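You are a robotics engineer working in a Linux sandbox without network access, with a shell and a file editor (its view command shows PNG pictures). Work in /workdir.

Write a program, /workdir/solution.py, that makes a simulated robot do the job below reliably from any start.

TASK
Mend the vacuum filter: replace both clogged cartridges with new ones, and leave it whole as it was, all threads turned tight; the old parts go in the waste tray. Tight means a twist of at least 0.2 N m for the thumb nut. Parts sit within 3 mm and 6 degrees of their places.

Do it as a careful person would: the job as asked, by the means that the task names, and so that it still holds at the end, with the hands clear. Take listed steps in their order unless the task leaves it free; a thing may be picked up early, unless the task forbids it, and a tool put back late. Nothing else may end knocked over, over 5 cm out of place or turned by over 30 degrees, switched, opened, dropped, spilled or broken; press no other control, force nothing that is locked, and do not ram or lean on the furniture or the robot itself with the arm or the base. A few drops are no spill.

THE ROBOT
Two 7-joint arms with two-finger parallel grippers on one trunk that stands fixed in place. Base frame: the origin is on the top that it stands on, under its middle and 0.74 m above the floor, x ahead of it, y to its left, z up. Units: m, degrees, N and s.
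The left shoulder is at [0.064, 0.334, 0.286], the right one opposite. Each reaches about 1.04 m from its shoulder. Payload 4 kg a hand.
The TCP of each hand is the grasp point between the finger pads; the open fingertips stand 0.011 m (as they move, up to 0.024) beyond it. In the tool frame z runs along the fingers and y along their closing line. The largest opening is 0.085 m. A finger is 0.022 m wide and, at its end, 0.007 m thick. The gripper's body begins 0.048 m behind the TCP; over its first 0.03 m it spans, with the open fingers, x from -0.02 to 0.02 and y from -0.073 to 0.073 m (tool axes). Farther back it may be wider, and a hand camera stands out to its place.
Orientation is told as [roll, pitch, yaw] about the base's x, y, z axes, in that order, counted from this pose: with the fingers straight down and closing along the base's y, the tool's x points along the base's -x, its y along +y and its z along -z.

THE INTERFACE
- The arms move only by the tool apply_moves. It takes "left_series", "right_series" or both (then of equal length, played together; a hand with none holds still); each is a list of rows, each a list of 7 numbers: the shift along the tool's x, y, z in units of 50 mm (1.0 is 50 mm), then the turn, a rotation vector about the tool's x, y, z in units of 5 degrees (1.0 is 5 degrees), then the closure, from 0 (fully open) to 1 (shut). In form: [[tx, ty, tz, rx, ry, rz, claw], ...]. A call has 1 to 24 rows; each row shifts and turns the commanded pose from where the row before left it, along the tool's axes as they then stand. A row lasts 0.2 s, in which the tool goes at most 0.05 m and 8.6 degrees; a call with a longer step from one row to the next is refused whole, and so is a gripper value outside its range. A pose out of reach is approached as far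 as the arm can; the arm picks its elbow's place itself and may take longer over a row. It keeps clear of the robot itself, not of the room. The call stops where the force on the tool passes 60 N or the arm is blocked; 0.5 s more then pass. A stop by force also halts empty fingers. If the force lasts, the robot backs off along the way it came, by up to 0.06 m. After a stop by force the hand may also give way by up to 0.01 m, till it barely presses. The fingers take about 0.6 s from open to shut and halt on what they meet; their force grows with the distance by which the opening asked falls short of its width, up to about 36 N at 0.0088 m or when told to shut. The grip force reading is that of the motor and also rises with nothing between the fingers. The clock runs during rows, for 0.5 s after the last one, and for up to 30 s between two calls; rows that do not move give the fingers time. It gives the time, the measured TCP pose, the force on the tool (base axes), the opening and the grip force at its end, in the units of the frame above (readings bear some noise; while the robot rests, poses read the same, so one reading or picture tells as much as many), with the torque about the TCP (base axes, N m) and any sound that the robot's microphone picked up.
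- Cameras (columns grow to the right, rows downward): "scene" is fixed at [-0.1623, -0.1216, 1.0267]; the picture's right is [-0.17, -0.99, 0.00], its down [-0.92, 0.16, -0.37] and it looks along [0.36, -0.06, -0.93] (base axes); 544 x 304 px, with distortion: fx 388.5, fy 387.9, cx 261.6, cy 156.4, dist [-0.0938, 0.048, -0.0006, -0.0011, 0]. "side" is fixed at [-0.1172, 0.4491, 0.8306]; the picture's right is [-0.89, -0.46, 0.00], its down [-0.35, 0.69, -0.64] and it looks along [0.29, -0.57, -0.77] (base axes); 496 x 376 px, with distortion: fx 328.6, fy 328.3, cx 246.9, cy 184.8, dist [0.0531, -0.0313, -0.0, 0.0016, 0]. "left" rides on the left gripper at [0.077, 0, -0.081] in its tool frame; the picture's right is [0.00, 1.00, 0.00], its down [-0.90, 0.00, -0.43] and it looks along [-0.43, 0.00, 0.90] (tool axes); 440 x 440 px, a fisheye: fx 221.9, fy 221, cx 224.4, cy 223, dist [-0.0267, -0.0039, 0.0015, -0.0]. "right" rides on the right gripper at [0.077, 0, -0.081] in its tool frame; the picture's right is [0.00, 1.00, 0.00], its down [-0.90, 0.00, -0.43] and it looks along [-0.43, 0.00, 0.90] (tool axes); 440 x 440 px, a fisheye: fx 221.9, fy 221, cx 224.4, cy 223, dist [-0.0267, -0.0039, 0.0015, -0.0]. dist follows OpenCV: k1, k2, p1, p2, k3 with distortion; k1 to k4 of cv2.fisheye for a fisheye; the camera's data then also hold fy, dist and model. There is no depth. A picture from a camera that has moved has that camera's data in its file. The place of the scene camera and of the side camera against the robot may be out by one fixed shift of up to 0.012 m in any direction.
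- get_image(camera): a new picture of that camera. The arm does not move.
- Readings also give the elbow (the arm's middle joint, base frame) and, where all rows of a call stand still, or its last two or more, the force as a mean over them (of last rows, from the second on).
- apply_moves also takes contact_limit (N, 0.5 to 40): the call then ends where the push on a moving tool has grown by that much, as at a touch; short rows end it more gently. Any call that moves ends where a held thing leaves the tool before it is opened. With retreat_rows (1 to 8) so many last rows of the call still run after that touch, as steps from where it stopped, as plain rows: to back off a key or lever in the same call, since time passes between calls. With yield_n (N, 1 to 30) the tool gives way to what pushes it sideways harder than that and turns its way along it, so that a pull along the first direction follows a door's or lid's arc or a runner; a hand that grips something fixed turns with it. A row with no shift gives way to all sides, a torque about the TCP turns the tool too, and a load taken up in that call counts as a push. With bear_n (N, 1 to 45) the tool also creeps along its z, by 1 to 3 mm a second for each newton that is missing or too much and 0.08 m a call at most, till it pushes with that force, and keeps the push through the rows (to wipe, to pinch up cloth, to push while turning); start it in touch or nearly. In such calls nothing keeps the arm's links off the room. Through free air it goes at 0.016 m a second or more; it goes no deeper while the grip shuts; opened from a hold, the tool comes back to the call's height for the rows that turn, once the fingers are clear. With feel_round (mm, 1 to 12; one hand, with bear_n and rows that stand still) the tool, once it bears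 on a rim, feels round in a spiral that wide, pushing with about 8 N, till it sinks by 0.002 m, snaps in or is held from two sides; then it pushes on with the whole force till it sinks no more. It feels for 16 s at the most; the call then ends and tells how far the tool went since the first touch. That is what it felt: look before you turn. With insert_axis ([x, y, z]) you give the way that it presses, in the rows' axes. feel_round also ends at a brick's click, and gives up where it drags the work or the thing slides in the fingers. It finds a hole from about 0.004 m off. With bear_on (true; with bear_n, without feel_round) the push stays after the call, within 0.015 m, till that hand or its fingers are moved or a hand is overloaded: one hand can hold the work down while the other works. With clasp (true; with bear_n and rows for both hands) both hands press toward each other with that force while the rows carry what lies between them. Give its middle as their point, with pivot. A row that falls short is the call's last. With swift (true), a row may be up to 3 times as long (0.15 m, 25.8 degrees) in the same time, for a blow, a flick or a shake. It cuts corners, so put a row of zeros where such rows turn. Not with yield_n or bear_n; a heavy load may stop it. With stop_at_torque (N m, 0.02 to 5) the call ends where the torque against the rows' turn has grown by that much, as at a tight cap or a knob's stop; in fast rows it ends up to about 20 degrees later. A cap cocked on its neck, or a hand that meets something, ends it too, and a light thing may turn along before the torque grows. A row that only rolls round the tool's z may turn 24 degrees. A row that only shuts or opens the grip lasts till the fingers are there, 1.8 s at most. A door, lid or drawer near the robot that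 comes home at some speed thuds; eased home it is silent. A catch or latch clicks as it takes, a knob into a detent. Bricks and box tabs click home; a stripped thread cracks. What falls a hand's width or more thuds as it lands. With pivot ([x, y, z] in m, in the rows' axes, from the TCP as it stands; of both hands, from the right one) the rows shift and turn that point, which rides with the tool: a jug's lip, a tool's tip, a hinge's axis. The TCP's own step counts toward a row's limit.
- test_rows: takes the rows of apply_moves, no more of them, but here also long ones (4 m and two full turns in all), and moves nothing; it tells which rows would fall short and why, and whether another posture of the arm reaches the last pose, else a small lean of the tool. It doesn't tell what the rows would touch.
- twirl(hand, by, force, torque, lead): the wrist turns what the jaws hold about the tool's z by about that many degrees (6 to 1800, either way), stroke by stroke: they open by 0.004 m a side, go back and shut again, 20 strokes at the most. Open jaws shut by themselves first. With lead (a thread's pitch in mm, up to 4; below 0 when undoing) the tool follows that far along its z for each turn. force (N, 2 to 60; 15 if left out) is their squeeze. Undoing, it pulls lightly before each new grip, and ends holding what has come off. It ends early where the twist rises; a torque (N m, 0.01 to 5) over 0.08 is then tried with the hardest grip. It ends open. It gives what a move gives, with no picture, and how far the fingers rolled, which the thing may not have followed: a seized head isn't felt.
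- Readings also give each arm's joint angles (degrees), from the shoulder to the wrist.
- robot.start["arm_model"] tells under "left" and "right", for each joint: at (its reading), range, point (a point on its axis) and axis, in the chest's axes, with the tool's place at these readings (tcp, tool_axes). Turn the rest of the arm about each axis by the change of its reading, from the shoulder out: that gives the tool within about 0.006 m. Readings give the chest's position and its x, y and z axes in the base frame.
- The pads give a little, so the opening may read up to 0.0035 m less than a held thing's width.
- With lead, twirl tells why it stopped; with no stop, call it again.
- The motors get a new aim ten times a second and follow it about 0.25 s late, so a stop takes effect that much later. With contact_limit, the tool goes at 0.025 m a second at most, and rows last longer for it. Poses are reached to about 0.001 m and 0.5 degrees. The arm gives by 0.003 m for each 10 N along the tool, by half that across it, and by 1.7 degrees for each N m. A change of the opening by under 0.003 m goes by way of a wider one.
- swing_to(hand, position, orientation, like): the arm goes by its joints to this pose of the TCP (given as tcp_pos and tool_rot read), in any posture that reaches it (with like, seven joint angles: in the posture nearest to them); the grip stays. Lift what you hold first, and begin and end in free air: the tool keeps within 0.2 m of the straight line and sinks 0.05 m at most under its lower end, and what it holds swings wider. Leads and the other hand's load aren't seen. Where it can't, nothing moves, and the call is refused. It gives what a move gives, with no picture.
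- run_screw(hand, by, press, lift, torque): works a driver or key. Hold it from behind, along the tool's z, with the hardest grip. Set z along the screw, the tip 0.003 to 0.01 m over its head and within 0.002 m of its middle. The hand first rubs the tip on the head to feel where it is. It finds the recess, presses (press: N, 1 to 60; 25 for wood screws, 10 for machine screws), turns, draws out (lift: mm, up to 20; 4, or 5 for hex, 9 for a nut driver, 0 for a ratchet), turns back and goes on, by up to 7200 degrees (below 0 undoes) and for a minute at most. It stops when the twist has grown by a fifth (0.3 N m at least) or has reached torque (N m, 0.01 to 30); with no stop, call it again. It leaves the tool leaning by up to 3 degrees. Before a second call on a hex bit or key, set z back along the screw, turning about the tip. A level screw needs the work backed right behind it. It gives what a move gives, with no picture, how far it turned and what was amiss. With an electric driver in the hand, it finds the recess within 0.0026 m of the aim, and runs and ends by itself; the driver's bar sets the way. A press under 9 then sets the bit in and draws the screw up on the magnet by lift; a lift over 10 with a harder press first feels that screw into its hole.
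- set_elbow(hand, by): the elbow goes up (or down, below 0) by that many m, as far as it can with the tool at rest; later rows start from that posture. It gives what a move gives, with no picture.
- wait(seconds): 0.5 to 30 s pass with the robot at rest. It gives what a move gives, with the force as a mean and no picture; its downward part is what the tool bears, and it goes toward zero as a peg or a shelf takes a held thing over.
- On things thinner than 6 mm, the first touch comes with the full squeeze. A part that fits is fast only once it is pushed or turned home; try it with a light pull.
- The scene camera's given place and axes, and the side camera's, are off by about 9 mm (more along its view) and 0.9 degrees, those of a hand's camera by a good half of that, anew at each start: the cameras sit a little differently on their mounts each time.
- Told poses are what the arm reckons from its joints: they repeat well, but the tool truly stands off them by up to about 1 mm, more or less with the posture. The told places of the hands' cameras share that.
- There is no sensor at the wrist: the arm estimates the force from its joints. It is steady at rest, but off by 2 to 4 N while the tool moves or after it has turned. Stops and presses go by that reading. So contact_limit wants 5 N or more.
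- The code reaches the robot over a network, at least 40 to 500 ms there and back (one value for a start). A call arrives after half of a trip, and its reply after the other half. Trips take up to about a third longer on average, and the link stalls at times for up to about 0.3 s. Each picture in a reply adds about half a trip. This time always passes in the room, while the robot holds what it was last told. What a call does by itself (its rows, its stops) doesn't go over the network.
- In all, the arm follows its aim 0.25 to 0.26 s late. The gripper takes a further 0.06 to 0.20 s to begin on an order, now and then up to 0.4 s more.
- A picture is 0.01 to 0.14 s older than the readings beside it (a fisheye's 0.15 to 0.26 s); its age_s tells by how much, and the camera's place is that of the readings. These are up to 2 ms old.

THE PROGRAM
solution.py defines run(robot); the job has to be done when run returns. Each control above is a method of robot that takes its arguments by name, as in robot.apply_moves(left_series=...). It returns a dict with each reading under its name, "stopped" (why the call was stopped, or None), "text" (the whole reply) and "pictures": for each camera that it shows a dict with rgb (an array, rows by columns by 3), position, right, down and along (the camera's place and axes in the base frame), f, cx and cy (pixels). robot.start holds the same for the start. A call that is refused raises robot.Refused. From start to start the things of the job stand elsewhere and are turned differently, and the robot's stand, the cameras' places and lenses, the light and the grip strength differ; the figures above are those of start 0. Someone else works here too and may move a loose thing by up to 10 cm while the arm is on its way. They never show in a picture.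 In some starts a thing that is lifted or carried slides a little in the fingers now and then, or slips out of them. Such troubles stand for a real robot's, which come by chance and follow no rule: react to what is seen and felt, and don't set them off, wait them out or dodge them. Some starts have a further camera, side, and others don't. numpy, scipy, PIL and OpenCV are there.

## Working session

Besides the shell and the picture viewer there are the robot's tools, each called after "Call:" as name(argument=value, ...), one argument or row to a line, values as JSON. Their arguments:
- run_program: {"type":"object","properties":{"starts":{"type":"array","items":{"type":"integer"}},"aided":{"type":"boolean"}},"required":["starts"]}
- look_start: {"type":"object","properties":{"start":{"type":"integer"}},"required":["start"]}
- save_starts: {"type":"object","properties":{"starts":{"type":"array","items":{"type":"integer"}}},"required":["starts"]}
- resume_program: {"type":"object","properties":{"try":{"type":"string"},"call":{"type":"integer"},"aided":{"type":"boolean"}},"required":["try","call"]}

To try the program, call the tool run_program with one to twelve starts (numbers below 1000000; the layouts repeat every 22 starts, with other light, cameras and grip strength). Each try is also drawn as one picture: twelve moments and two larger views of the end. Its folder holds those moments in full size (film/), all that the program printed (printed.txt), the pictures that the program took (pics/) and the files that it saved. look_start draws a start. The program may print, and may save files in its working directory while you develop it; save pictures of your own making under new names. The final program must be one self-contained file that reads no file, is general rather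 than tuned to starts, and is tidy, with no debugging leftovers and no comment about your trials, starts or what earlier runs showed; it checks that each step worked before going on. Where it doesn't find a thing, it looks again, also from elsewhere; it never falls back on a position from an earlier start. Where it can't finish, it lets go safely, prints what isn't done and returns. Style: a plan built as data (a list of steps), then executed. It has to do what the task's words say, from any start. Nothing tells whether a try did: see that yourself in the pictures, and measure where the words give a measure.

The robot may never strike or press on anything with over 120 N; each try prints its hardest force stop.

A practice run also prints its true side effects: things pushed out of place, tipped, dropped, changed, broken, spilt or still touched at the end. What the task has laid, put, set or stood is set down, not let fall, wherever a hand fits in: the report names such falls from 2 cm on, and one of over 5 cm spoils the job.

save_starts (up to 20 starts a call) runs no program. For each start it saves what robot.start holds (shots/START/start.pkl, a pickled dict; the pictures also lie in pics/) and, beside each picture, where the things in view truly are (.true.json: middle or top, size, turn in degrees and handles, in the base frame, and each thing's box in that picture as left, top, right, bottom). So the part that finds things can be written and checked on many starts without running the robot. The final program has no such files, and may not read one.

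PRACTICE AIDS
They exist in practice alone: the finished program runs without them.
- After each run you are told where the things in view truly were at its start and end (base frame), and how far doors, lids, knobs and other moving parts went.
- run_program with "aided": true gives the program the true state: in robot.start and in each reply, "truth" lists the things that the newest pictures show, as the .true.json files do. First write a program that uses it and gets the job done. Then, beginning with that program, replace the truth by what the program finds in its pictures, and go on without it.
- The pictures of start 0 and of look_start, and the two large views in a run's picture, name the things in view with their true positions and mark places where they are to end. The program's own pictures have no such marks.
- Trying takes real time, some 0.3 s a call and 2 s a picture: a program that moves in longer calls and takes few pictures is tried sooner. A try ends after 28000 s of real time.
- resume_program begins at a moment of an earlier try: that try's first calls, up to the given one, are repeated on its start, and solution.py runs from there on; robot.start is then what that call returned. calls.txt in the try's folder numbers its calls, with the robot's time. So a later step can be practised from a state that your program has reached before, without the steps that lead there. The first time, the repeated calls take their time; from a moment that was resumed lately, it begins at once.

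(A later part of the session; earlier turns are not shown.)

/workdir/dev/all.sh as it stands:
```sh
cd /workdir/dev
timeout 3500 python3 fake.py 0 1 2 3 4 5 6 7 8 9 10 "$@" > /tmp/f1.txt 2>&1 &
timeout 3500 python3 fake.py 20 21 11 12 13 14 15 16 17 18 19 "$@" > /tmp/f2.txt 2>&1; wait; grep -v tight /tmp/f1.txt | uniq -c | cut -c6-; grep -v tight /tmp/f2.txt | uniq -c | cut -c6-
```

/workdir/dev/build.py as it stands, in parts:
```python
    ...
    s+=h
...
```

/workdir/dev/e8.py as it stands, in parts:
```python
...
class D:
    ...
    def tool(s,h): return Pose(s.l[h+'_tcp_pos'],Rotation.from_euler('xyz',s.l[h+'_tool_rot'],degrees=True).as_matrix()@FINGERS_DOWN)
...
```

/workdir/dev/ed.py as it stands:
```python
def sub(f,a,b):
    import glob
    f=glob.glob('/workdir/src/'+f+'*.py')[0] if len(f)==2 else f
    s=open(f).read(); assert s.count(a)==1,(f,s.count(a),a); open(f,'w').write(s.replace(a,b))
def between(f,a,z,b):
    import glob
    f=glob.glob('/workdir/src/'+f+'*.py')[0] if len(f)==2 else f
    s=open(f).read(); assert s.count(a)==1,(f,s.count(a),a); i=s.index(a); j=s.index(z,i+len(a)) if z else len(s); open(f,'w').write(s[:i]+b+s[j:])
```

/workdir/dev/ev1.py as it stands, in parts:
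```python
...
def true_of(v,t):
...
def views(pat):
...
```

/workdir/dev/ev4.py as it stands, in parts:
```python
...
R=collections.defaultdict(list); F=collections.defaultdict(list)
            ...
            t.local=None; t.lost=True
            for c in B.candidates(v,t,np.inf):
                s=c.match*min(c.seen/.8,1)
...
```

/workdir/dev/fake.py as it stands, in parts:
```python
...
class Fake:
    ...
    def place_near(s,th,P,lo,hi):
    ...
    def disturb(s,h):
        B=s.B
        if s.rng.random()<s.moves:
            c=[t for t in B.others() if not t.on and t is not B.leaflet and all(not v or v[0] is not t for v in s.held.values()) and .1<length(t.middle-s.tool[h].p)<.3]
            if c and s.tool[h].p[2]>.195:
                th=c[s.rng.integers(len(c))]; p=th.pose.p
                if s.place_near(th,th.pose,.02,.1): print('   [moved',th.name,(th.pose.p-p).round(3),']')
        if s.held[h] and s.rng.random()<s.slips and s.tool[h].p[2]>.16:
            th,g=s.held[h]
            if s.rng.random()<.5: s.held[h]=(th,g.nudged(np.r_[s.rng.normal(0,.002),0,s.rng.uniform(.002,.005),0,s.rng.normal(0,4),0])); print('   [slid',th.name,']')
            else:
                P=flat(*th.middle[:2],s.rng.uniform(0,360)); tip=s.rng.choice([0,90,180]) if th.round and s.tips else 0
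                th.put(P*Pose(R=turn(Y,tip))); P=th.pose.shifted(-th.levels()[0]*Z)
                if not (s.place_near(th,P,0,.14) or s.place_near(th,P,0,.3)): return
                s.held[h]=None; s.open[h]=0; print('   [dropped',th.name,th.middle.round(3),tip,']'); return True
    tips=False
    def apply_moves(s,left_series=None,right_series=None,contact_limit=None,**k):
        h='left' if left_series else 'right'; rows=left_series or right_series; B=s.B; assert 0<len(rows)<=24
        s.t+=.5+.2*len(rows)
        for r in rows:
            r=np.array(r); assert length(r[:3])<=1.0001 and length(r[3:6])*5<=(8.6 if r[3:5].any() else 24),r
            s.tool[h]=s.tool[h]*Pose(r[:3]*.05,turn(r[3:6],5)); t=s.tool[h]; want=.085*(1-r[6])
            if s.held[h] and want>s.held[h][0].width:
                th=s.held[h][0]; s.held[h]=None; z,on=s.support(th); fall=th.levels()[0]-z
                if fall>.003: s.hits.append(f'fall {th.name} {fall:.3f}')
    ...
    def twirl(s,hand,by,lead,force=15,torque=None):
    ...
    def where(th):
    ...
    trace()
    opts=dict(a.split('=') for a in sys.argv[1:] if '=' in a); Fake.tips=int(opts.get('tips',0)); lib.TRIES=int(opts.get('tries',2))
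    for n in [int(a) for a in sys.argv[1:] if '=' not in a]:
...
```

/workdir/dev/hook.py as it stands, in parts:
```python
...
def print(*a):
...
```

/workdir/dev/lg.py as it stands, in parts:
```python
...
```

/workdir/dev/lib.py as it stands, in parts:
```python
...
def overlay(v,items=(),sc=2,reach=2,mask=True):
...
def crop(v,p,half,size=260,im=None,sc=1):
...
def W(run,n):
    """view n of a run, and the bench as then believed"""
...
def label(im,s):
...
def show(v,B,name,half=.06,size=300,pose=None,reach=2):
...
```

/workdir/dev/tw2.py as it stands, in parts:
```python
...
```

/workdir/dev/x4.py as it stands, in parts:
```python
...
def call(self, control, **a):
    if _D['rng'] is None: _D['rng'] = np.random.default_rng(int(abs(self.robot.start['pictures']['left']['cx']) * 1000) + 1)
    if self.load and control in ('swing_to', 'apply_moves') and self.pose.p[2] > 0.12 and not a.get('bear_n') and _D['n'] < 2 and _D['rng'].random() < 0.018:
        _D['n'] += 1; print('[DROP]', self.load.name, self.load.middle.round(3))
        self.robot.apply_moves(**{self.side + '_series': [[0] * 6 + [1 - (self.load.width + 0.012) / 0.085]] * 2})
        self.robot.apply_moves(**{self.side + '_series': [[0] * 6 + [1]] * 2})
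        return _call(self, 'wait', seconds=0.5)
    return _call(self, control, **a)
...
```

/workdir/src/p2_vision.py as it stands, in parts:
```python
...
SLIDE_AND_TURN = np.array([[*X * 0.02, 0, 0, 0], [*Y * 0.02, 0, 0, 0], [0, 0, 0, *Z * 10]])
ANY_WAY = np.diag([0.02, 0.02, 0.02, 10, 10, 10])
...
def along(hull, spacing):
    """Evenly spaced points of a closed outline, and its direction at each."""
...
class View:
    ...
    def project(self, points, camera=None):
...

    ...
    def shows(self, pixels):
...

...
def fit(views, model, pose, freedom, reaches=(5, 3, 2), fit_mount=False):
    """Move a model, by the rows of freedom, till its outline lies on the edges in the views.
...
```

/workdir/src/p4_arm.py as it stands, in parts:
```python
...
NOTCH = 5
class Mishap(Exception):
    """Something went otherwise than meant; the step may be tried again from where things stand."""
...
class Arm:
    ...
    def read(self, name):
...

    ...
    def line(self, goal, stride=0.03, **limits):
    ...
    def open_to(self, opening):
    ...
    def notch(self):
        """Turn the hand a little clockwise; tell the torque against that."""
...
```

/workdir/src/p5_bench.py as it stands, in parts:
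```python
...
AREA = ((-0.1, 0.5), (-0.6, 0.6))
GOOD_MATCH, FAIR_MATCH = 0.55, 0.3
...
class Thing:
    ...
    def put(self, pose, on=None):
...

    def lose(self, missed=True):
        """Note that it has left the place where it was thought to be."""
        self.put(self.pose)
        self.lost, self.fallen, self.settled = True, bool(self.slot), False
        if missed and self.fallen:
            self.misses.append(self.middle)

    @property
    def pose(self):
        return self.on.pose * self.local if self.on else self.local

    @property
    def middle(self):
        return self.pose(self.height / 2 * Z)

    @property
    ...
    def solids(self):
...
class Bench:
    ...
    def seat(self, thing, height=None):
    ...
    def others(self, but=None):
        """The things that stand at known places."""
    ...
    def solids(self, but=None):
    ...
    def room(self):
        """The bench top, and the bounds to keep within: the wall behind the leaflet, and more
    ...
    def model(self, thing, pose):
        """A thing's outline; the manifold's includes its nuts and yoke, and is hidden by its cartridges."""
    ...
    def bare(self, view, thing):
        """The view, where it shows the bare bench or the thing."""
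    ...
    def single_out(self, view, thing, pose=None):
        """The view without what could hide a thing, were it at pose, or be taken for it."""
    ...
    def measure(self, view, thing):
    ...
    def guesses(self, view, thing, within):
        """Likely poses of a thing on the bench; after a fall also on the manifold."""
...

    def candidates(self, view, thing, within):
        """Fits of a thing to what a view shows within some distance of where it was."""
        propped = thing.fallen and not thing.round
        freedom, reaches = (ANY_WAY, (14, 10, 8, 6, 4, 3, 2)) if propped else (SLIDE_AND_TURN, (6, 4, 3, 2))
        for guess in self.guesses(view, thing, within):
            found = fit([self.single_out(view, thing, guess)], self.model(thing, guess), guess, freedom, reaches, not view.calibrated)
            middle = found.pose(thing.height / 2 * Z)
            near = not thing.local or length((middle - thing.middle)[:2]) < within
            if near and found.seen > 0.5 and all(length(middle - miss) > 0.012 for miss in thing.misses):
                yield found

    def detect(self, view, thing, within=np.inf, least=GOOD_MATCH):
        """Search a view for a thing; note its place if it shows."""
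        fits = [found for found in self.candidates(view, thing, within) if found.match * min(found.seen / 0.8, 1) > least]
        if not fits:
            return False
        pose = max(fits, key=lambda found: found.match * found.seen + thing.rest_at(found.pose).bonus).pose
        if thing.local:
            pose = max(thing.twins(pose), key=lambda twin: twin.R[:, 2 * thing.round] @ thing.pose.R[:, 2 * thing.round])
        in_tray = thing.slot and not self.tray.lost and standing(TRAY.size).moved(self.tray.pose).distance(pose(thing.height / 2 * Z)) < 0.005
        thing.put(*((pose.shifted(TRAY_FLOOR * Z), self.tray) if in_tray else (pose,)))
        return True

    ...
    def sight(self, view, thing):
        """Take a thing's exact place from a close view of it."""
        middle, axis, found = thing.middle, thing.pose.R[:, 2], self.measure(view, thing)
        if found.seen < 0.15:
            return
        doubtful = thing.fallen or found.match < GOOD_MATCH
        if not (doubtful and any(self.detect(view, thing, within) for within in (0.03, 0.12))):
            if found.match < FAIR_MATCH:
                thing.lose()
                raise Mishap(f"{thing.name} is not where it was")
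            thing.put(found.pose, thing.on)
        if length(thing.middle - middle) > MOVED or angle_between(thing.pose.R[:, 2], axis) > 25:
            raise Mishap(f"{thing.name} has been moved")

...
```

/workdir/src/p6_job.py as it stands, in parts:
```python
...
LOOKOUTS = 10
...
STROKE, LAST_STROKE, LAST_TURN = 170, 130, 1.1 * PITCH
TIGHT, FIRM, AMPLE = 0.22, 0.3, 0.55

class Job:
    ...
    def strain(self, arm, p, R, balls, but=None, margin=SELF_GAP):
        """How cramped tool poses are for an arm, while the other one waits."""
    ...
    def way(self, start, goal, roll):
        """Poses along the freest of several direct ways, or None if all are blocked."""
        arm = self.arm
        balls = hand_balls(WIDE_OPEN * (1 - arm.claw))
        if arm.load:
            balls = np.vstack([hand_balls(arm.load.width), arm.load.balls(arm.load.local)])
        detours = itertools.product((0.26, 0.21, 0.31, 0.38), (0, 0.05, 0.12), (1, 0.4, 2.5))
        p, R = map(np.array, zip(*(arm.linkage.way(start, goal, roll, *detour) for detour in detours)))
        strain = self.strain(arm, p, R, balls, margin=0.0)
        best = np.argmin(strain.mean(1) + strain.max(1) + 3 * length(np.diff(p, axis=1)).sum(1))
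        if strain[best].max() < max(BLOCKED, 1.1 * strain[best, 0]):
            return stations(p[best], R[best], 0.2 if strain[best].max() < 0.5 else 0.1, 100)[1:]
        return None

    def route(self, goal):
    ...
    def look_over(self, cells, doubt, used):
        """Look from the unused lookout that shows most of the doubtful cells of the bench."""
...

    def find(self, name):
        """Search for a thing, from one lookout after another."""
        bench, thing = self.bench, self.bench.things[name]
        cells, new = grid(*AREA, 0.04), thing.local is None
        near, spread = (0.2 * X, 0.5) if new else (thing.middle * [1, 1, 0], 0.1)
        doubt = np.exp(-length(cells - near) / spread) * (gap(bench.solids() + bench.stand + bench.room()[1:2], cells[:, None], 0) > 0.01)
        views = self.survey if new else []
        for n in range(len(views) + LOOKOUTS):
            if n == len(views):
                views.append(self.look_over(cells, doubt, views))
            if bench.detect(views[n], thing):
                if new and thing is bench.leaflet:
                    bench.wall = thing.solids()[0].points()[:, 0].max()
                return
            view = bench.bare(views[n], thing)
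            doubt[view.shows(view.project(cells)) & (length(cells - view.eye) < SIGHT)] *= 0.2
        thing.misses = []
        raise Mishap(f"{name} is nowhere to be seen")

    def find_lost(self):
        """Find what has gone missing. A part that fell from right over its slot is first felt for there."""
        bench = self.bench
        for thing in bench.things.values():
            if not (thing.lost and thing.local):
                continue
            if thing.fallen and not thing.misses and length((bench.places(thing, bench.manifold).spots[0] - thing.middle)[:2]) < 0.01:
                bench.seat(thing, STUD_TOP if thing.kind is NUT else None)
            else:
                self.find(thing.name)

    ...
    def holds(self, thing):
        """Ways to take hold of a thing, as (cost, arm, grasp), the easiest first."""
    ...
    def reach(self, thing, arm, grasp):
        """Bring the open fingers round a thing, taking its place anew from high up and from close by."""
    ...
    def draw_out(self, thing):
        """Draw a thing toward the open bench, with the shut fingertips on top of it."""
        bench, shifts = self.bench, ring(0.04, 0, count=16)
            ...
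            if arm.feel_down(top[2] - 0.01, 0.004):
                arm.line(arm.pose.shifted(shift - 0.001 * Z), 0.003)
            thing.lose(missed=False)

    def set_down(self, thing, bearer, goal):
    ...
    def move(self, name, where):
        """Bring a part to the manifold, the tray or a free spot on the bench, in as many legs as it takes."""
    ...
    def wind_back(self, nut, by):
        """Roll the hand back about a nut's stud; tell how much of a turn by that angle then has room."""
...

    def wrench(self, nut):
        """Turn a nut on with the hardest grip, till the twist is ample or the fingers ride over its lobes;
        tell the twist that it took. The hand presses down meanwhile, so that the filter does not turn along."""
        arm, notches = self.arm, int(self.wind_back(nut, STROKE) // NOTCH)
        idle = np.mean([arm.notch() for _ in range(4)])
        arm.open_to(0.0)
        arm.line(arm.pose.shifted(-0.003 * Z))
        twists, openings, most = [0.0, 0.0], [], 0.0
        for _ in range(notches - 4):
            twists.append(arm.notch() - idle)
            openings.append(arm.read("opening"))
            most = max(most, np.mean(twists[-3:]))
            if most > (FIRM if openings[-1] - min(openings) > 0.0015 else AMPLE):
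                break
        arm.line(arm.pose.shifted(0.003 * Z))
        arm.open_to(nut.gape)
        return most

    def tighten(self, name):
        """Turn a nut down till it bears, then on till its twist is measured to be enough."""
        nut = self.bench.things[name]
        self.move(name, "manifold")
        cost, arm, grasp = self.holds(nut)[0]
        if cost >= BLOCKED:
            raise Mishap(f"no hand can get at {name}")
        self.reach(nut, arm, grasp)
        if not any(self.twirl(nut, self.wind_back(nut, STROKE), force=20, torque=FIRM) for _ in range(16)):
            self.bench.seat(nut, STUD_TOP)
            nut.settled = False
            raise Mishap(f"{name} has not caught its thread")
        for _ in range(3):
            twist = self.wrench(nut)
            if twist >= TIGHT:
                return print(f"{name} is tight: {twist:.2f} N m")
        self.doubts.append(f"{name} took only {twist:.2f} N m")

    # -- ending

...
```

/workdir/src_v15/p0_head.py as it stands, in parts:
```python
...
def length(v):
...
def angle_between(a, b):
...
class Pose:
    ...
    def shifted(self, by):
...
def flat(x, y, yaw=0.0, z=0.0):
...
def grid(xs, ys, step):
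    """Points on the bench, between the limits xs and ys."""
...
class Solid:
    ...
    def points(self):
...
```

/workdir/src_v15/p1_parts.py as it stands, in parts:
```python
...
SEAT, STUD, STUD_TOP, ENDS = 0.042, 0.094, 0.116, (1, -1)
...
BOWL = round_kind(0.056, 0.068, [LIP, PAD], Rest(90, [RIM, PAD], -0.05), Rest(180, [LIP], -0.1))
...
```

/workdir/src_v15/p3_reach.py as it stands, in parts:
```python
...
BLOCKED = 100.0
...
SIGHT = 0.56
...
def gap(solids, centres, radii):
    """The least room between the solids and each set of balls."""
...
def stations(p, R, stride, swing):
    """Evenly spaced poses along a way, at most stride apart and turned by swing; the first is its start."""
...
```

```bash
cd /workdir/dev && python3 tw2.py 019:7 019:14 019:16 019:18 020:22 020:23 020:24 020:26 020:27 020:30 020:31 020:42 021:28 021:33 | grep -v "twirl" | cut -c1-210; python3 lg.py 021:33 500 524 | sed 's/orientation=.*->/->/' | grep -v measure | cut -c1-220; grep -v 'slid\|slipped out\|has been moved\|moved' /tmp/all1.txt | sed 's/ r0 r1 r0 r.*sim/ sim/' | grep -B4 FAIL | cut -c1-150; grep -c OK /tmp/all1.txt
```

```text
    33 30 23 24 47/5.1 59/4.7 49/4.7 37/4.7 40/5.1 54/5.1 83/5.1 60/5.5 51/5.8 63/6.2 nut 2 is tight: 0.38 N m
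    6 5 7 -7 -3/5.5 19/4.7 66/5.5 60/5.8 44/6.2 nut 1 is tight: 0.54 N m
    -6 3 14 5 31/6.7 21/6.7 41/6.7 11/6.7 8/6.4 -10/5.5 27/5.2 25/4.9 46/4.9 65/5.2 46/5.2 62/5.2 53/5.2 43/5.5 37/6.4 nut 2 is tight: 0.54 N m
    -41 -39 -42 -28 26/6.1 25/6.1 28/6.4 nut 1 is tight: 0.64 N m
    -35 -30 -3 -4 25/5.1 10/5.1 23/5.1 36/5.1 36/5.1 19/5.7 22/6.4 24/6.7 nut 2 is tight: 0.50 N m
    -3 0 -8 -13 -7/6.7 2/6.4 -15/6.1 -12/5.1 0/4.8 20/4.8 17/4.8 25/5.1 48/5.1 41/5.1 74/5.7 nut 1 is tight: 0.60 N m
    -19 -7 0 1 1/4.8 23/4.8 1/5.2 0/5.2 24/5.2 36/5.2 46/5.6 31/5.9 33/6.3 nut 2 is tight: 0.44 N m
    -5 12 10 9 21/6.6 26/6.6 -6/6.3 -9/5.6 21/4.8 18/4.8 60/5.6 49/5.9 31/6.6 nut 1 is tight: 0.40 N m
    -18 -25 -15 -9 -21/5.6 1/4.8 8/5.2 20/5.2 24/5.2 64/5.2 35/5.6 nut 2 is tight: 0.58 N m
    4 9 4 8 14/6.0 -5/5.2 0/4.8 30/5.2 31/5.2 80/5.6 54/6.0 49/6.8 nut 1 is tight: 0.55 N m
    18 16 6 27 10/6.9 40/6.9 43/6.2 19/5.5 31/5.2 27/4.8 55/5.2 25/5.2 18/5.2 62/5.2 60/5.2 62/5.5 33/5.9 13/6.2 9/6.9 nut 2 is tight: 0.45 N m
    15 4 10 19 -28/5.2 8/4.8 30/4.8 42/5.2 27/5.2 71/5.5 53/6.2 56/6.9 nut 1 is tight: 0.48 N m
    -11 -5 0 3 4/5.1 37/4.8 5/4.8 53/5.1 48/5.1 40/5.1 61/5.7 47/6.1 27/6.4 nut 2 is tight: 0.53 N m
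    1 8 11 14 45/6.7 36/6.7 21/6.7 18/6.4 9/6.1 -12/5.1 44/4.8 64/5.7 67/6.4 nut 1 is tight: 0.50 N m
    -41 -42 -47 -41 7/5.1 -7/5.1 20/5.1 5/5.1 27/5.5 nut 2 is tight: 0.60 N m
    -48 -38 -31 -31 -47/5.1 -17/4.7 10/4.7 45/5.5 28/5.8 nut 1 is tight: 0.65 N m
    -4 -8 -4 -21 -3/6.8 -11/6.4 -12/5.6 13/5.2 35/5.2 36/5.2 39/5.2 25/6.0 33/6.4 25/6.8 nut 2 is tight: 0.46 N m
    -11 -2 -12 -14 6/6.4 -25/5.6 -3/5.2 39/4.8 57/5.2 42/6.0 nut 1 is tight: 0.56 N m
    -35 -35 -7 -14 -2/5.1 14/5.1 18/5.1 26/5.1 9/5.5 33/5.5 18/6.2 17/7.0 nut 2 is tight: 0.45 N m
    -35 -14 -7 -19 -1/5.8 11/5.8 -1/5.8 -6/5.8 14/5.8 -1/5.8 6/5.8 25/5.8 28/5.8 13/5.8 40/6.2 44/7.0 38/7.0 nut 1 is tight: 0.59 N m
    11 3 12 -4 5/6.9 9/6.0 -2/5.5 21/4.9 9/4.9 32/4.9 25/4.9 56/5.2 33/5.2 32/5.2 17/5.2 51/5.5 67/6.0 42/6.3 15/6.9 nut 2 is tight: 0.48 N m
    0 1 -5 -2 2/6.9 10/6.3 -2/6.0 -24/5.2 27/4.9 22/5.2 37/5.2 64/5.5 41/6.3 35/6.9 nut 1 is tight: 0.49 N m
    -30 -35 -26 -25 -7/5.5 0/5.5 12/5.5 12/5.5 12/5.5 27/5.5 10/5.8 22/6.5 31/6.9 18/6.9 7/6.9 -2/6.5 -20/5.8 -18/5.2 61/5.2 48/5.5 nut 2 is tight: 0.59 N m
    7 0 -14 -4 0/5.2 8/5.2 34/5.2 23/5.2 27/5.2 30/5.2 22/5.2 14/5.2 11/5.2 32/5.2 25/5.2 33/5.2 6/5.2 8/5.2 11/5.2 16/5.2 23/5.2 33/5.2 25/5.2 56/5.2 79/5.2 nut 1 is tight: 0.56 N m
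    34 44 23 15 31/6.2 26/5.8 28/5.1 53/4.7 65/4.7 56/4.7 73/4.7 56/5.1 79/5.1 51/5.1 92/5.1 65/5.8 66/6.2 nut 2 is tight: 0.45 N m
    11 19 13 14 10/6.2 8/5.8 7/5.1 41/4.7 36/4.7 25/5.1 46/5.1 41/5.1 66/5.5 70/6.2 nut 1 is tight: 0.45 N m
    16 19 7 8 28/4.8 33/4.8 34/5.3 23/5.3 37/5.3 48/5.3 55/5.6 53/5.9 38/6.4 nut 2 is tight: 0.40 N m
    19 20 18 15 23/6.4 -1/5.6 10/5.3 41/5.3 56/5.9 76/6.4 19/6.9 nut 1 is tight: 0.40 N m
500.4 #224 r2 c0.41 -> [.0674 .1434 .2005] [-.3 -.3 -85.7] [-.9 .9 -2.7] [-.09 -.22 -.13] .0528
502.1 #225 swing_to hand=right position=[.1939833718859132 .13845734810856364 .2] -> [.1941 .1378 
503.3 VIEW 16 right
504.9 #228 r2 c0.41 -> [.1923 .1396 .1549] [-.2 .0 -100.5] [-1.2 1.5 -1.6] [-.32 -.23 -.03] .0496
506.0 VIEW 17 right
507.3 #231 r1 c0.41 -> [.1924 .1396 .1553] [-.2 .1 -100.4] [-.7 1.7 -1.5] [-.24 -.07 -.04] .0496
509.6 #232 r8 c0.41 CL -> [.1925 .1396 .1248] [.3 .2 -100.4] [.9 -.3 1.7] [-.02 .21 .04] .0496
510.5 #233 r1 c0.41 -> [.1926 .1398 .1252] [-.2 .1 -100.4] [1.2 -1.6 .9] [.14 .13 -.04] .0496
511.4 #234 r1 c0.41 -> [.1926 .1397 .125] [-.2 .0 -100.4] [.8 -2.0 .4] [.17 .1 -.04] .0496
512.3 #235 r1 c0.41 -> [.192 .1388 .1256] [.1 .1 -100.1] [1.6 -.1 -.3] [-.05 .24 -.02] .0496
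513.8 #236 r2 c1.0 -> [.1923 .1389 .126] [.2 .1 -100.1] [1.3 -1.0 -1.4] [.1 .19 -.08] .028
515.5 #237 r5 c1.0 -> [.1925 .1389 .2003] [.1 .1 -100.1] [.7 -.1 -3.4] [-.14 .09 -.07] .028
517.9 #238 swing_to hand=right position=[.25460903862687584 .04401949607885189 .3202181771012432] orientation=[.07272569184599151 .1000060455793762 -110.24436205715264] like=[62.536645357646805 15.513246942210557 .0 85.7
520.0 #239 swing_to hand=right position=[.35782976685850904 -.11359201112437718 .32008196051536036] orientation=[.02732017179110819 .10000049851518561 -120.075410725195] like=[35.967886096689796 8.410274799447464 .0 94.8
522.0 #240 swing_to hand=right position=[.41983518540888637 -.20830246629422763 .20000000000000004] orientation=[.0 .10000060923669335 -115.10017453301379] like=[18.607712449964996 16.71558681175642 .0 107.99282359386237
523.1 VIEW 18 right
523.1 GRIP yoke match .91 seen .65 d .6 slid False at [ .4205 -.2082 .1777] ERR [ .5 -.2 -.3] yaw .1 t| before at [ .4199 -.2081 .1777] ERR [-.1 -.1 -.3] yaw -.3 ttilt 0
 1 screw the first thumb nut on: the fingers did not find nut 1
 1    [dropped nut 1 [ 0.176 -0.07   0.014] 90 ]
 1    [dropped nut 2 [0.106 0.27  0.009] 0 ]
 7 screw the second thumb nut on: no hand could get at nut 2
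 1 2 FAIL sim 1432 cpu 146 ['twirl air']
--
 1 4 OK sim 1380 cpu 91 []
 1    [dropped nut 2 [0.037 0.145 0.009] 180 ]
 1    [dropped nut 2 [0.081 0.032 0.014] 90 ]
 6 screw the second thumb nut on: no hand could get at nut 2
 1 5 FAIL sim 1272 cpu 83 []
 1 check the left hand's camera: the views of the filter do not agree
 1    [dropped bowl 1 [0.236 0.006 0.034] 0 ]
 1    [dropped yoke [-0.059  0.312  0.006] 0 ]
 5 put the yoke back: no hand could get at yoke
 1 6 FAIL sim 1329 cpu 130 []
--
 1    [dropped bowl 1 [ 0.254 -0.007  0.034] 180 ]
 1    [dropped bowl 1 [ 0.255 -0.007  0.034] 180 ]
 5 put the first bowl back: bowl 1 does not get to the manifold
 1 put the first bowl back: bowl 1 does not get to the manifold
 1 9 FAIL sim 1841 cpu 662 []
--
 1 put the yoke back: the fingers did not find yoke
 1 put the yoke back: no hand could get at yoke
 1    [dropped nut 2 [ 0.184 -0.054  0.014] 90 ]
 2 put the yoke back: the right hand has no free way
 1 12 FAIL sim 1074 cpu 127 []
--
 1    [dropped new cartridge 1 [ 0.156 -0.044  0.019] 90 ]
 2 screw the second thumb nut on: no hand could get at nut 2
 2 screw the second thumb nut on: nut 2 does not get to the manifold
 3 screw the second thumb nut on: nut 2 did not come to rest at the height of its place
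 1 14 FAIL sim 1773 cpu 205 ['hand-bowl 2@take/g/take_up/open_to', 'hand-bowl 2@take/reach/feel_down/line', 'hand-bowl 2@take/reach/settle/line', 'han
--
 1 lift off the first bowl: the fingers did not find bowl 1
 1    [dropped nut 2 [0.057 0.127 0.014] 90 ]
 1    [dropped nut 2 [0.237 0.135 0.009] 180 ]
 5 screw the second thumb nut on: no hand could get at nut 2
 1 16 FAIL sim 1488 cpu 207 ['hand-bowl 1@take/reach/settle/line', 'reach', 'roll jump', 'twirl air']
--
 1 screw the first thumb nut on: the fingers did not find nut 1
 1 screw the first thumb nut on: no hand could get at nut 1
 1 screw the first thumb nut on: nut 1 does not get to the manifold
 1    [dropped nut 1 [0.377 0.372 0.009] 180 ]
 1 17 FAIL sim 1430 cpu 157 ['twirl air']
14
```

```bash
cd /workdir/dev && python3 - <<'E'
from ev1 import *
ims=[]
for n in (45,46):
    v,B=W('021:25',n); t=B.things['bowl 1']; t.put(flat(.129,-.189)); t.fallen=False
    r=B.measure(v,t); print(r.match,r.seen)
    ims.append(overlay(B.single_out(v,t),[(B.model(t,r.pose),r.pose)],1.5))
cv2.imwrite('/workdir/v/false.png',np.hstack(ims))
E
```

```text
0.7845333433926185 0.40625
0.26217457567440894 1.0
```

View /workdir/v/false.png

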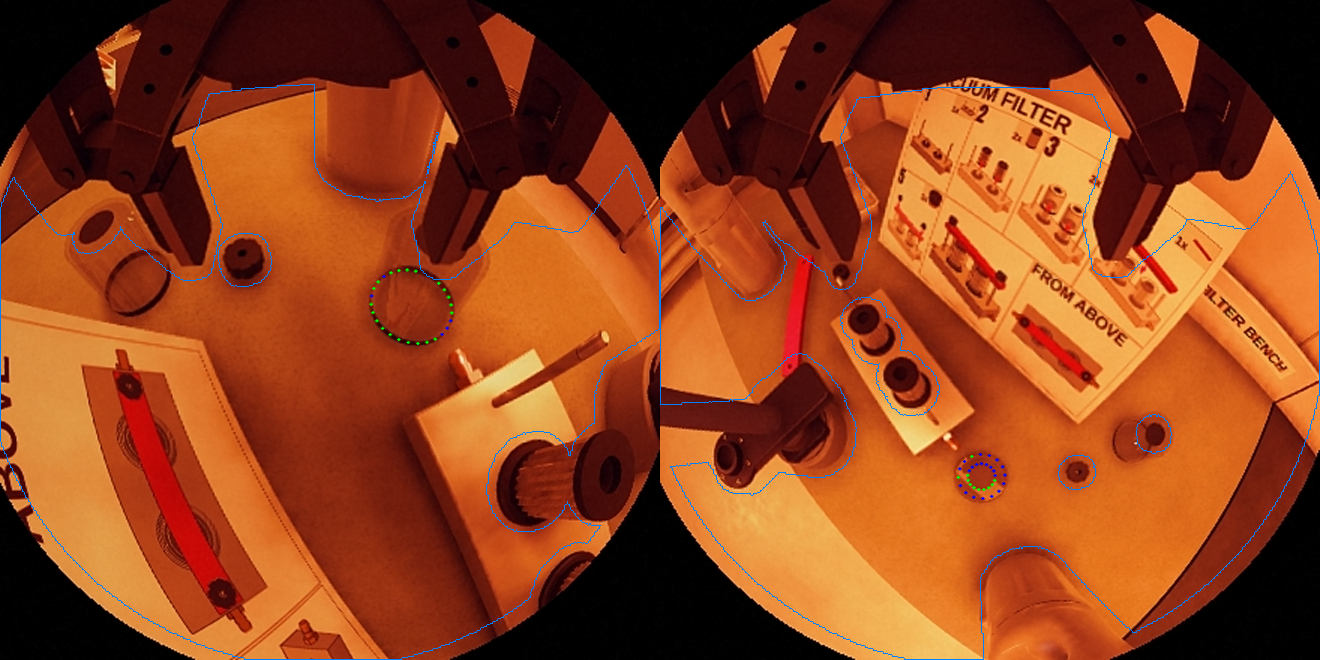

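```bash
cd /workdir/dev && python3 lg.py 021:37 1005 1040 | sed 's/orientation=.*->/->/' | grep -v 'measure [^m]' | cut -c1-250; python3 - <<'E'
from ev1 import *
L=[]
for f,v,B in views('02[01]_start*'):
    if any(isinstance(t.on,Arm) for t in B.things.values()): continue
    if f=='021:25/v046': B.things['bowl 1'].put(flat(.129,-.189))
    for t in B.others():
        if t.kind is BOWL and not t.on and true_of(v,t) and length(t.middle-v.eye)<.5:
            t.fallen=False; r=B.measure(v,t)
            if r.seen>.8: L.append((r.match,f,round(angle_between(v.eye-t.middle,Z)),round(length(v.eye-t.middle),2),crop(v,t.middle,.06,200),show(v,B,t.name,.06,200,r.pose)))
L.sort(key=lambda x:x[0]); print(len(L),[(round(x[0],2),x[2],x[3]) for x in L[:14]])
A=np.array([(x[0],x[2],x[3]) for x in L])
for a in range(0,70,10):
    m=A[(A[:,1]>=a)&(A[:,1]<a+10),0]
    if len(m): print(a,len(m),np.percentile(m,[0,10,50]).round(2))
cv2.imwrite('/workdir/v/false.png',np.vstack([np.hstack([label(x[k],x[1][4:]) for x in L[:7]]) for k in (4,5)]))
E
```

```text
1006.7 #536 swing_to hand=right position=[.1468274161289611 .10223721017278206 .2001503194497988] orientation=[-.05010647953386667 -1.1117128651415422e-06 152.26797359936953] like=[78.64900674393664 23.877476745623955 .0 96.8893811570349 .01645286480
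1008.7 #537 swing_to hand=right position=[.1935892154897327 .011240693303275429 .2] -> [.1931 .011 .2001] [-.2 .0 
1009.9 VIEW 54 right
1009.9 GRIP yoke match .92 seen .72 d .6 slid False at [.1936 .0116 .1787] ERR [ 1.6 -1.4 -.3] yaw -.7 t| before at [.193 .0116 .1787] ERR [ 1. -1.4 -.3] yaw -.7 ttilt 0
1009.9 measure manifold match .98 seen .25 d 1.5 at [.1927 .0129 .058 ] ERR [-.3 -.1 -. ] yaw -.1 ttilt 0
1009.9 measure manifold match .98 seen .25 d 1.5 at [.1927 .0129 .058 ] ERR [-.3 -.1 -. ] yaw -.1 ttilt 0
1011.8 #540 r4 c1.0 -> [.1931 .0123 .1634] [.1 -.2 119.2] [-1.0 1.2 -1.6] [-.1 -.27 .09] .028
1012.6 #541 r1 c1.0 -> [.1932 .0126 .1633] [.1 -.1 119.2] [-1.0 .8 -2.3] [.01 -.33 .05] .028
1013.5 #542 r1 c1.0 -> [.1918 .0128 .1629] [.1 -.1 119.2] [-.9 .5 -2.1] [.12 -.23 .11] .028
1014.3 #543 r1 c1.0 -> [.192 .013 .1633] [.1 -.1 119.2] [-1.1 .6 -2.2] [.04 -.25 .16] .028
1015.5 VIEW 55 right
1015.5 GRIP yoke match .76 seen .73 d .1 slid False at [.1923 .0132 .1418] ERR [ 1.3 -1.8 -.2] yaw -.1 t| before at [.1924 .0133 .1418] ERR [ 1.4 -1.7 -.2] yaw -.1 ttilt 0
1015.5 measure manifold match .93 seen .48 d .7 at [.1934 .013 .058 ] ERR [ .4 -. -. ] yaw .3 ttilt 0
1015.5 measure manifold match .93 seen .48 d .7 at [.1934 .013 .058 ] ERR [ .4 -. -. ] yaw .3 ttilt 0
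1016.7 #546 r1 c1.0 -> [.1926 .0117 .1524] [-.2 .3 119.7] [-2.1 1.9 -2.0] [-.26 -.38 .0] .028
1017.6 #547 r1 c1.0 -> [.1931 .0127 .1536] [-.2 .3 119.7] [-1.0 1.3 -2.3] [-.15 -.38 .05] .028
1018.5 #548 r1 c1.0 -> [.1931 .0127 .1521] [.1 -.1 119.7] [-2.1 1.4 -1.3] [-.37 -.56 -.13] .028
1020.2 #549 r5 c1.0 CL -> [.1933 .0132 .1436] [.1 -.1 119.7] [1.2 -.2 -2.0] [.15 .37 .26] .028 ["TOUCH5"]
1021.5 #550 r3 c1.0 CL -> [.1934 .0135 .1434] [.1 -.1 119.7] [-.1 .6 1.0] [.04 .06 .01] .028 ["TOUCH3"]
1023.1 #551 r24 c1.0 CL -> [.1931 .0132 .1436] [.1 -.1 119.7] [.0 -1.2 -2.2] [-.05 -.11 -.05] .028 ["TOUCH5"]
1024.6 #552 r24 c1.0 CL -> [.193 .0131 .1437] [.1 -.1 119.7] [-.2 .4 -1.1] [.23 -.03 -.07] .028 ["TOUCH4"]
1028.9 #553 r5 c1.0 bear_n=8 feel_round=4 -> [.1936 .0113 .1298] [.1 -.1 119.4] [-.6 .5 -2.1] [.15 .12 -.05] .028 ['the right tool went since the first touch: [.0001 -.002 -.0138]' 'stopped in row 5 (right hand): it sank and bears again or is held fr
1030.1 #554 r2 c0.41 -> [.1937 .0114 .1298] [.1 -.1 119.4] [-.7 .6 -.2] [-.02 -.1 -.02] .0505
1031.0 #555 r1 c0.41 -> [.1934 .0114 .1499] [.0 -.1 119.4] [-.6 .9 -1.0] [.03 .08 -.25] .0505
1032.5 #556 r2 c1.0 -> [.1934 .0115 .1495] [.1 -.1 119.4] [-.6 .7 -.5] [.08 -.02 -.33] .0
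1035.3 #557 r16 c1.0 CL -> [.1935 .0118 .1381] [.1 -.1 119.4] [.1 -.7 2.5] [-.01 .04 .34] .0 ["TOUCH11"]
1036.6 #558 r8 c1.0 CL -> [.1935 .0119 .1381] [.1 -.1 119.4] [.0 -.2 .3] [.04 -.13 -.05] .0 ["TOUCH3"]
1037.9 #559 r3 c1.0 -> [.1934 .0114 .2008] [.0 -.1 119.4] [.7 -.9 -2.2] [.19 .06 -.08] .0
1037.9 PRINT put the yoke back: yoke stands 4 mm too high
225 [(np.float64(0.26), 0, np.float64(0.38)), (np.float64(0.31), 17, np.float64(0.26)), (np.float64(0.33), 28, np.float64(0.24)), (np.float64(0.36), 18, np.float64(0.2)), (np.float64(0.38), 22, np.float64(0.2)), (np.float64(0.44), 40, np.float64(0.23)), (np.float64(0.46), 24, np.float64(0.21)), (np.float64(0.48), 49, np.float64(0.25)), (np.float64(0.5), 44, np.float64(0.23)), (np.float64(0.5), 39, np.float64(0.32)), (np.float64(0.52), 23, np.float64(0.19)), (np.float64(0.53), 22, np.float64(0.3)), (np.float64(0.55), 27, np.float64(0.28)), (np.float64(0.56), 26, np.float64(0.28))]
0 5 [0.26 0.39 0.61]
10 43 [0.31 0.62 0.7 ]
20 95 [0.33 0.59 0.75]
30 34 [0.5  0.69 0.84]
40 33 [0.44 0.8  0.87]
50 14 [0.6  0.72 0.89]
60 1 [0.95 0.95 0.95]
```

View /workdir/v/false.png

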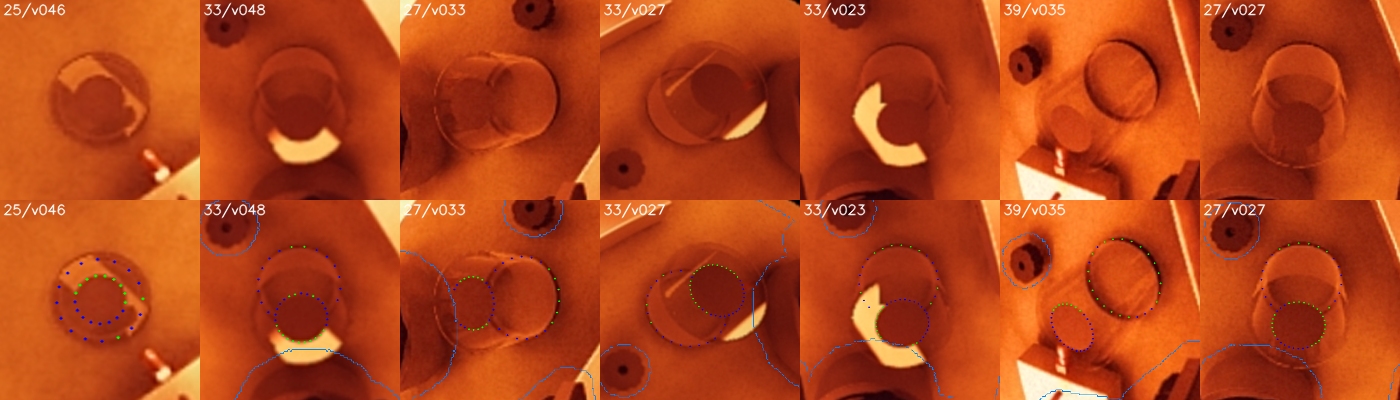

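```bash
cd /workdir/dev && python3 - <<'E'
from ed import *
# losing and finding
between('p5','    def lose(self','    @property','''    def lose(self, fallen=True, missed=True):
        """Note that it has left the place where it was thought to be."""
        self.put(self.pose)
        self.lost, self.settled = True, False
        self.fallen |= fallen
        if missed and self.slot:
            self.misses.append(self.middle)

''')
between('p5','    def candidates(self','        pose = max(fits','''    def candidates(self, view, thing, within, least):
        """Fits of a thing to what a view shows on the bench, within some distance of where it was."""
        propped = thing.fallen and not thing.round
        freedom, reaches = (ANY_WAY, (14, 10, 8, 6, 4, 3, 2)) if propped else (SLIDE_AND_TURN, (6, 4, 3, 2))
        for guess in self.guesses(view, thing, within):
            found = fit([self.single_out(view, thing, guess)], self.model(thing, guess), guess, freedom, reaches, not view.calibrated)
            middle = found.pose(thing.height / 2 * Z)
            near = not thing.local or length((middle - thing.middle)[:2]) < within
            misses = sum(length(middle - miss) < 0.012 for miss in thing.misses)
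            if near and found.seen > 0.5 and found.match * min(found.seen / 0.8, 1) > least + 0.2 * misses:
                yield found

    def detect(self, view, thing, within=np.inf, least=GOOD_MATCH):
        """Search a view for a thing; note its place if it shows."""
        fits = list(self.candidates(view, thing, within, least))
        if not fits:
            return False
''')
sub('p5','''            if found.match < FAIR_MATCH:
                thing.lose()
''','''            if found.match < FAIR_MATCH:
                thing.lose(fallen=False)
''')
between('p6','    def find(self','    def find_lost','''    def find(self, name):
        """Search for a thing from one lookout after another. One that has gone missing is sought
        in ever wider circles, and after a while also as if it had fallen over."""
        bench, thing = self.bench, self.bench.things[name]
        cells, new = grid(*AREA, 0.04), thing.local is None
        near, spread = (0.2 * X, 0.5) if new else (thing.middle * [1, 1, 0], 0.1)
        doubt = np.exp(-length(cells - near) / spread) * (gap(bench.solids() + bench.stand + bench.room()[1:2], cells[:, None], 0) > 0.01)
        views = self.survey if new else []
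        for n in range(len(views) + LOOKOUTS):
            if n == len(views):
                views.append(self.look_over(cells, doubt, views))
            thing.fallen |= n > 2 and not new and bool(thing.slot)
            if any(bench.detect(view, thing, np.inf if new else 0.12 + 0.05 * n) for view in ([views[n]] if new else views[::-1])):
                if new and thing is bench.leaflet:
                    bench.wall = thing.solids()[0].points()[:, 0].max()
                return
            view = bench.bare(views[n], thing)
            doubt[view.shows(view.project(cells)) & (length(cells - view.eye) < SIGHT)] *= 0.2
        thing.misses = []
        raise Mishap(f"{name} is nowhere to be seen")

''')
sub('p6','''                arm.line(arm.pose.shifted(shift - 0.001 * Z), 0.003)
            thing.lose(missed=False)
''','''                arm.line(arm.pose.shifted(shift - 0.001 * Z), 0.003)
        thing.lose(missed=cost.min() >= BLOCKED - 10)
''')
# stations
sub('p6','''        if strain[best].max() < max(BLOCKED, 1.1 * strain[best, 0]):
            return stations(p[best], R[best], 0.2 if strain[best].max() < 0.5 else 0.1, 100)[1:]
        return None
''','''        if strain[best].max() >= max(BLOCKED, 1.1 * strain[best, 0]):
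            return None
        narrow = self.strain(arm, p[best], R[best], balls + [0, 0, 0, 0.035], margin=0.0) >= BLOCKED
        narrow = np.convolve(narrow, np.ones(4))[2:-2] > 0
        return stations(p[best], R[best], np.where(narrow, 0.06, 0.16), np.where(narrow, 25, 70))[1:]
''')
# tightening
between('p6','    def wrench(self','    # -- ending','''    def wrench(self, nut):
        """Turn a nut on with the hardest grip, till it stands still and the fingers ride over its lobes;
        tell the twist that this takes, or 0 if it keeps turning. The hand presses down meanwhile,
        so that the filter does not turn along."""
        arm, notches = self.arm, int(self.wind_back(nut, STROKE) // NOTCH)
        torques, openings, twist, firm = [arm.notch() for _ in range(3)], [], 0.0, False
        arm.open_to(0.0)
        arm.line(arm.pose.shifted(-0.003 * Z))
        while len(torques) < notches and not (firm and twist > FIRM):
            torques.append(arm.notch())
            openings.append(arm.read("opening"))
            means = np.convolve(torques, np.ones(3) / 3, "valid")
            twist = max(twist, means[-1] - means.min())
            firm |= openings[-1] - min(openings) > LOBE or twist > AMPLE
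        arm.line(arm.pose.shifted(0.003 * Z))
        arm.open_to(nut.gape)
        return twist * firm

    def tighten(self, name):
        """Turn a nut down till it bears, then on till its twist is measured to be enough."""
        nut = self.bench.things[name]
        self.move(name, "manifold")
        cost, arm, grasp = self.holds(nut)[0]
        if cost >= BLOCKED:
            raise Mishap(f"no hand can get at {name}")
        self.reach(nut, arm, grasp)
        for _ in range(3):
            if not any(self.twirl(nut, self.wind_back(nut, STROKE), force=20, torque=FIRM) for _ in range(16)):
                self.bench.seat(nut, STUD_TOP)
                nut.settled = False
                raise Mishap(f"{name} has not caught its thread")
            twist = self.wrench(nut)
            if twist >= TIGHT:
                return print(f"{name} is tight: {twist:.2f} N m")
        self.doubts.append(f"{name} is not known to be tight")

''')
sub('p6','TIGHT, FIRM, AMPLE = 0.22, 0.3, 0.55','TIGHT, FIRM, AMPLE, LOBE = 0.25, 0.3, 0.9, 0.0011')
sub('x4.py',"int(abs(self.robot.start['pictures']['left']['cx']) * 1000) + 1","int(self.robot.start['pictures']['left']['rgb'].sum())")
sub('fake.py',"        if s.held[h] and s.rng.random()<s.slips","""        if not s.held[h] and s.tool[h].p[2]>.17:
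            for th in B.others():
                if not th.on and th is not B.leaflet and length((th.middle-s.tool[h].p)[:2])<.03 and s.rng.random()<s.aimed:
                    if s.place_near(th,th.pose,.05,.1): print('   [moved',th.name,'to',th.pose.p.round(3),']')
        if s.held[h] and s.rng.random()<s.slips""")
sub('fake.py',"Fake.tips=int(","Fake.aimed=float(opts.get('aimed',0)); Fake.tips=int(")
sub('fake.py',"    tips=False\n","    tips=False; aimed=0\n")
sub('ev4.py',"B.candidates(v,t,np.inf)","B.candidates(v,t,np.inf,0)")
E
timeout 500 python3 fake.py 11 aimed=0.05 tries=8 & timeout 500 python3 fake.py 3 aimed=0.05 tries=8; wait
```

```text
   [moved manifold to [0.147 0.182 0.   ] ]
check the left hand's camera: the views of the filter do not agree
unscrew the second thumb nut: no hand could get at nut 2
unscrew the second thumb nut: no hand could get at nut 2
unscrew the second thumb nut: no hand could get at nut 2
unscrew the second thumb nut: no hand could get at nut 2
unscrew the second thumb nut: no hand could get at nut 2
unscrew the second thumb nut: no hand could get at nut 2
unscrew the second thumb nut: no hand could get at nut 2
unscrew the second thumb nut: no hand could get at nut 2
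11 FAIL r0 r1 r0 r3 r0 r0 r0 l7 r4 r0  sim 283 cpu 33 []
   [moved manifold to [0.084 0.015 0.   ] ]
check the right hand's camera: the views of the filter do not agree
   [moved manifold to [ 0.155 -0.047  0.   ] ]
check the right hand's camera: the views of the filter do not agree
   [moved manifold to [ 0.15  -0.121  0.   ] ]
check the right hand's camera: the views of the filter do not agree
   [moved manifold to [ 0.153 -0.043  0.   ] ]
check the left hand's camera: the views of the filter do not agree
   [moved manifold to [0.126 0.05  0.   ] ]
   [moved manifold to [0.192 0.026 0.   ] ]
check the left hand's camera: the views of the filter do not agree
   [moved manifold to [0.137 0.087 0.   ] ]
check the left hand's camera: the views of the filter do not agree
   [moved tray to [0.344 0.359 0.   ] ]
   [moved yoke to [ 0.166 -0.299  0.   ] ]
lift off the first bowl: tray has been moved
   [moved bowl 2 to [-0.039  0.123  0.   ] ]
put the first clogged cartridge in the tray: bowl 2 has been moved
fit the first new cartridge: yoke has been moved
   [moved bowl 2 to [-0.041  0.196  0.   ] ]
put the second bowl back: bowl 2 has been moved
put the yoke back: no hand could get at yoke
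   [moved yoke to [ 0.123 -0.218  0.   ] ]
put the yoke back: no hand could get at yoke
put the yoke back: there is no room to set yoke down
put the yoke back: there is no room to set yoke down
put the yoke back: there is no room to set yoke down
put the yoke back: there is no room to set yoke down
put the yoke back: there is no room to set yoke down
put the yoke back: there is no room to set yoke down
3 FAIL r0 r1 r0 r15 r0 r0 r0 l16 l4 r4 l4 r5 r4 r5 r4 l5 r8 r4 r5 l3  sim 1343 cpu 95 []
```

```bash
cd /workdir/dev && python3 - <<'E'
from ed import *
sub('fake.py',"if not th.on and th is not B.leaflet and length","if not th.on and th not in (B.leaflet,B.manifold) and length")
E
cd /workdir && python3 dev/build.py extra=dev/x4.py; (nohup bash dev/all.sh aimed=0.1 tries=8 seed=1 > /tmp/all1.txt 2>&1 &)
```

```text
(no output)
```

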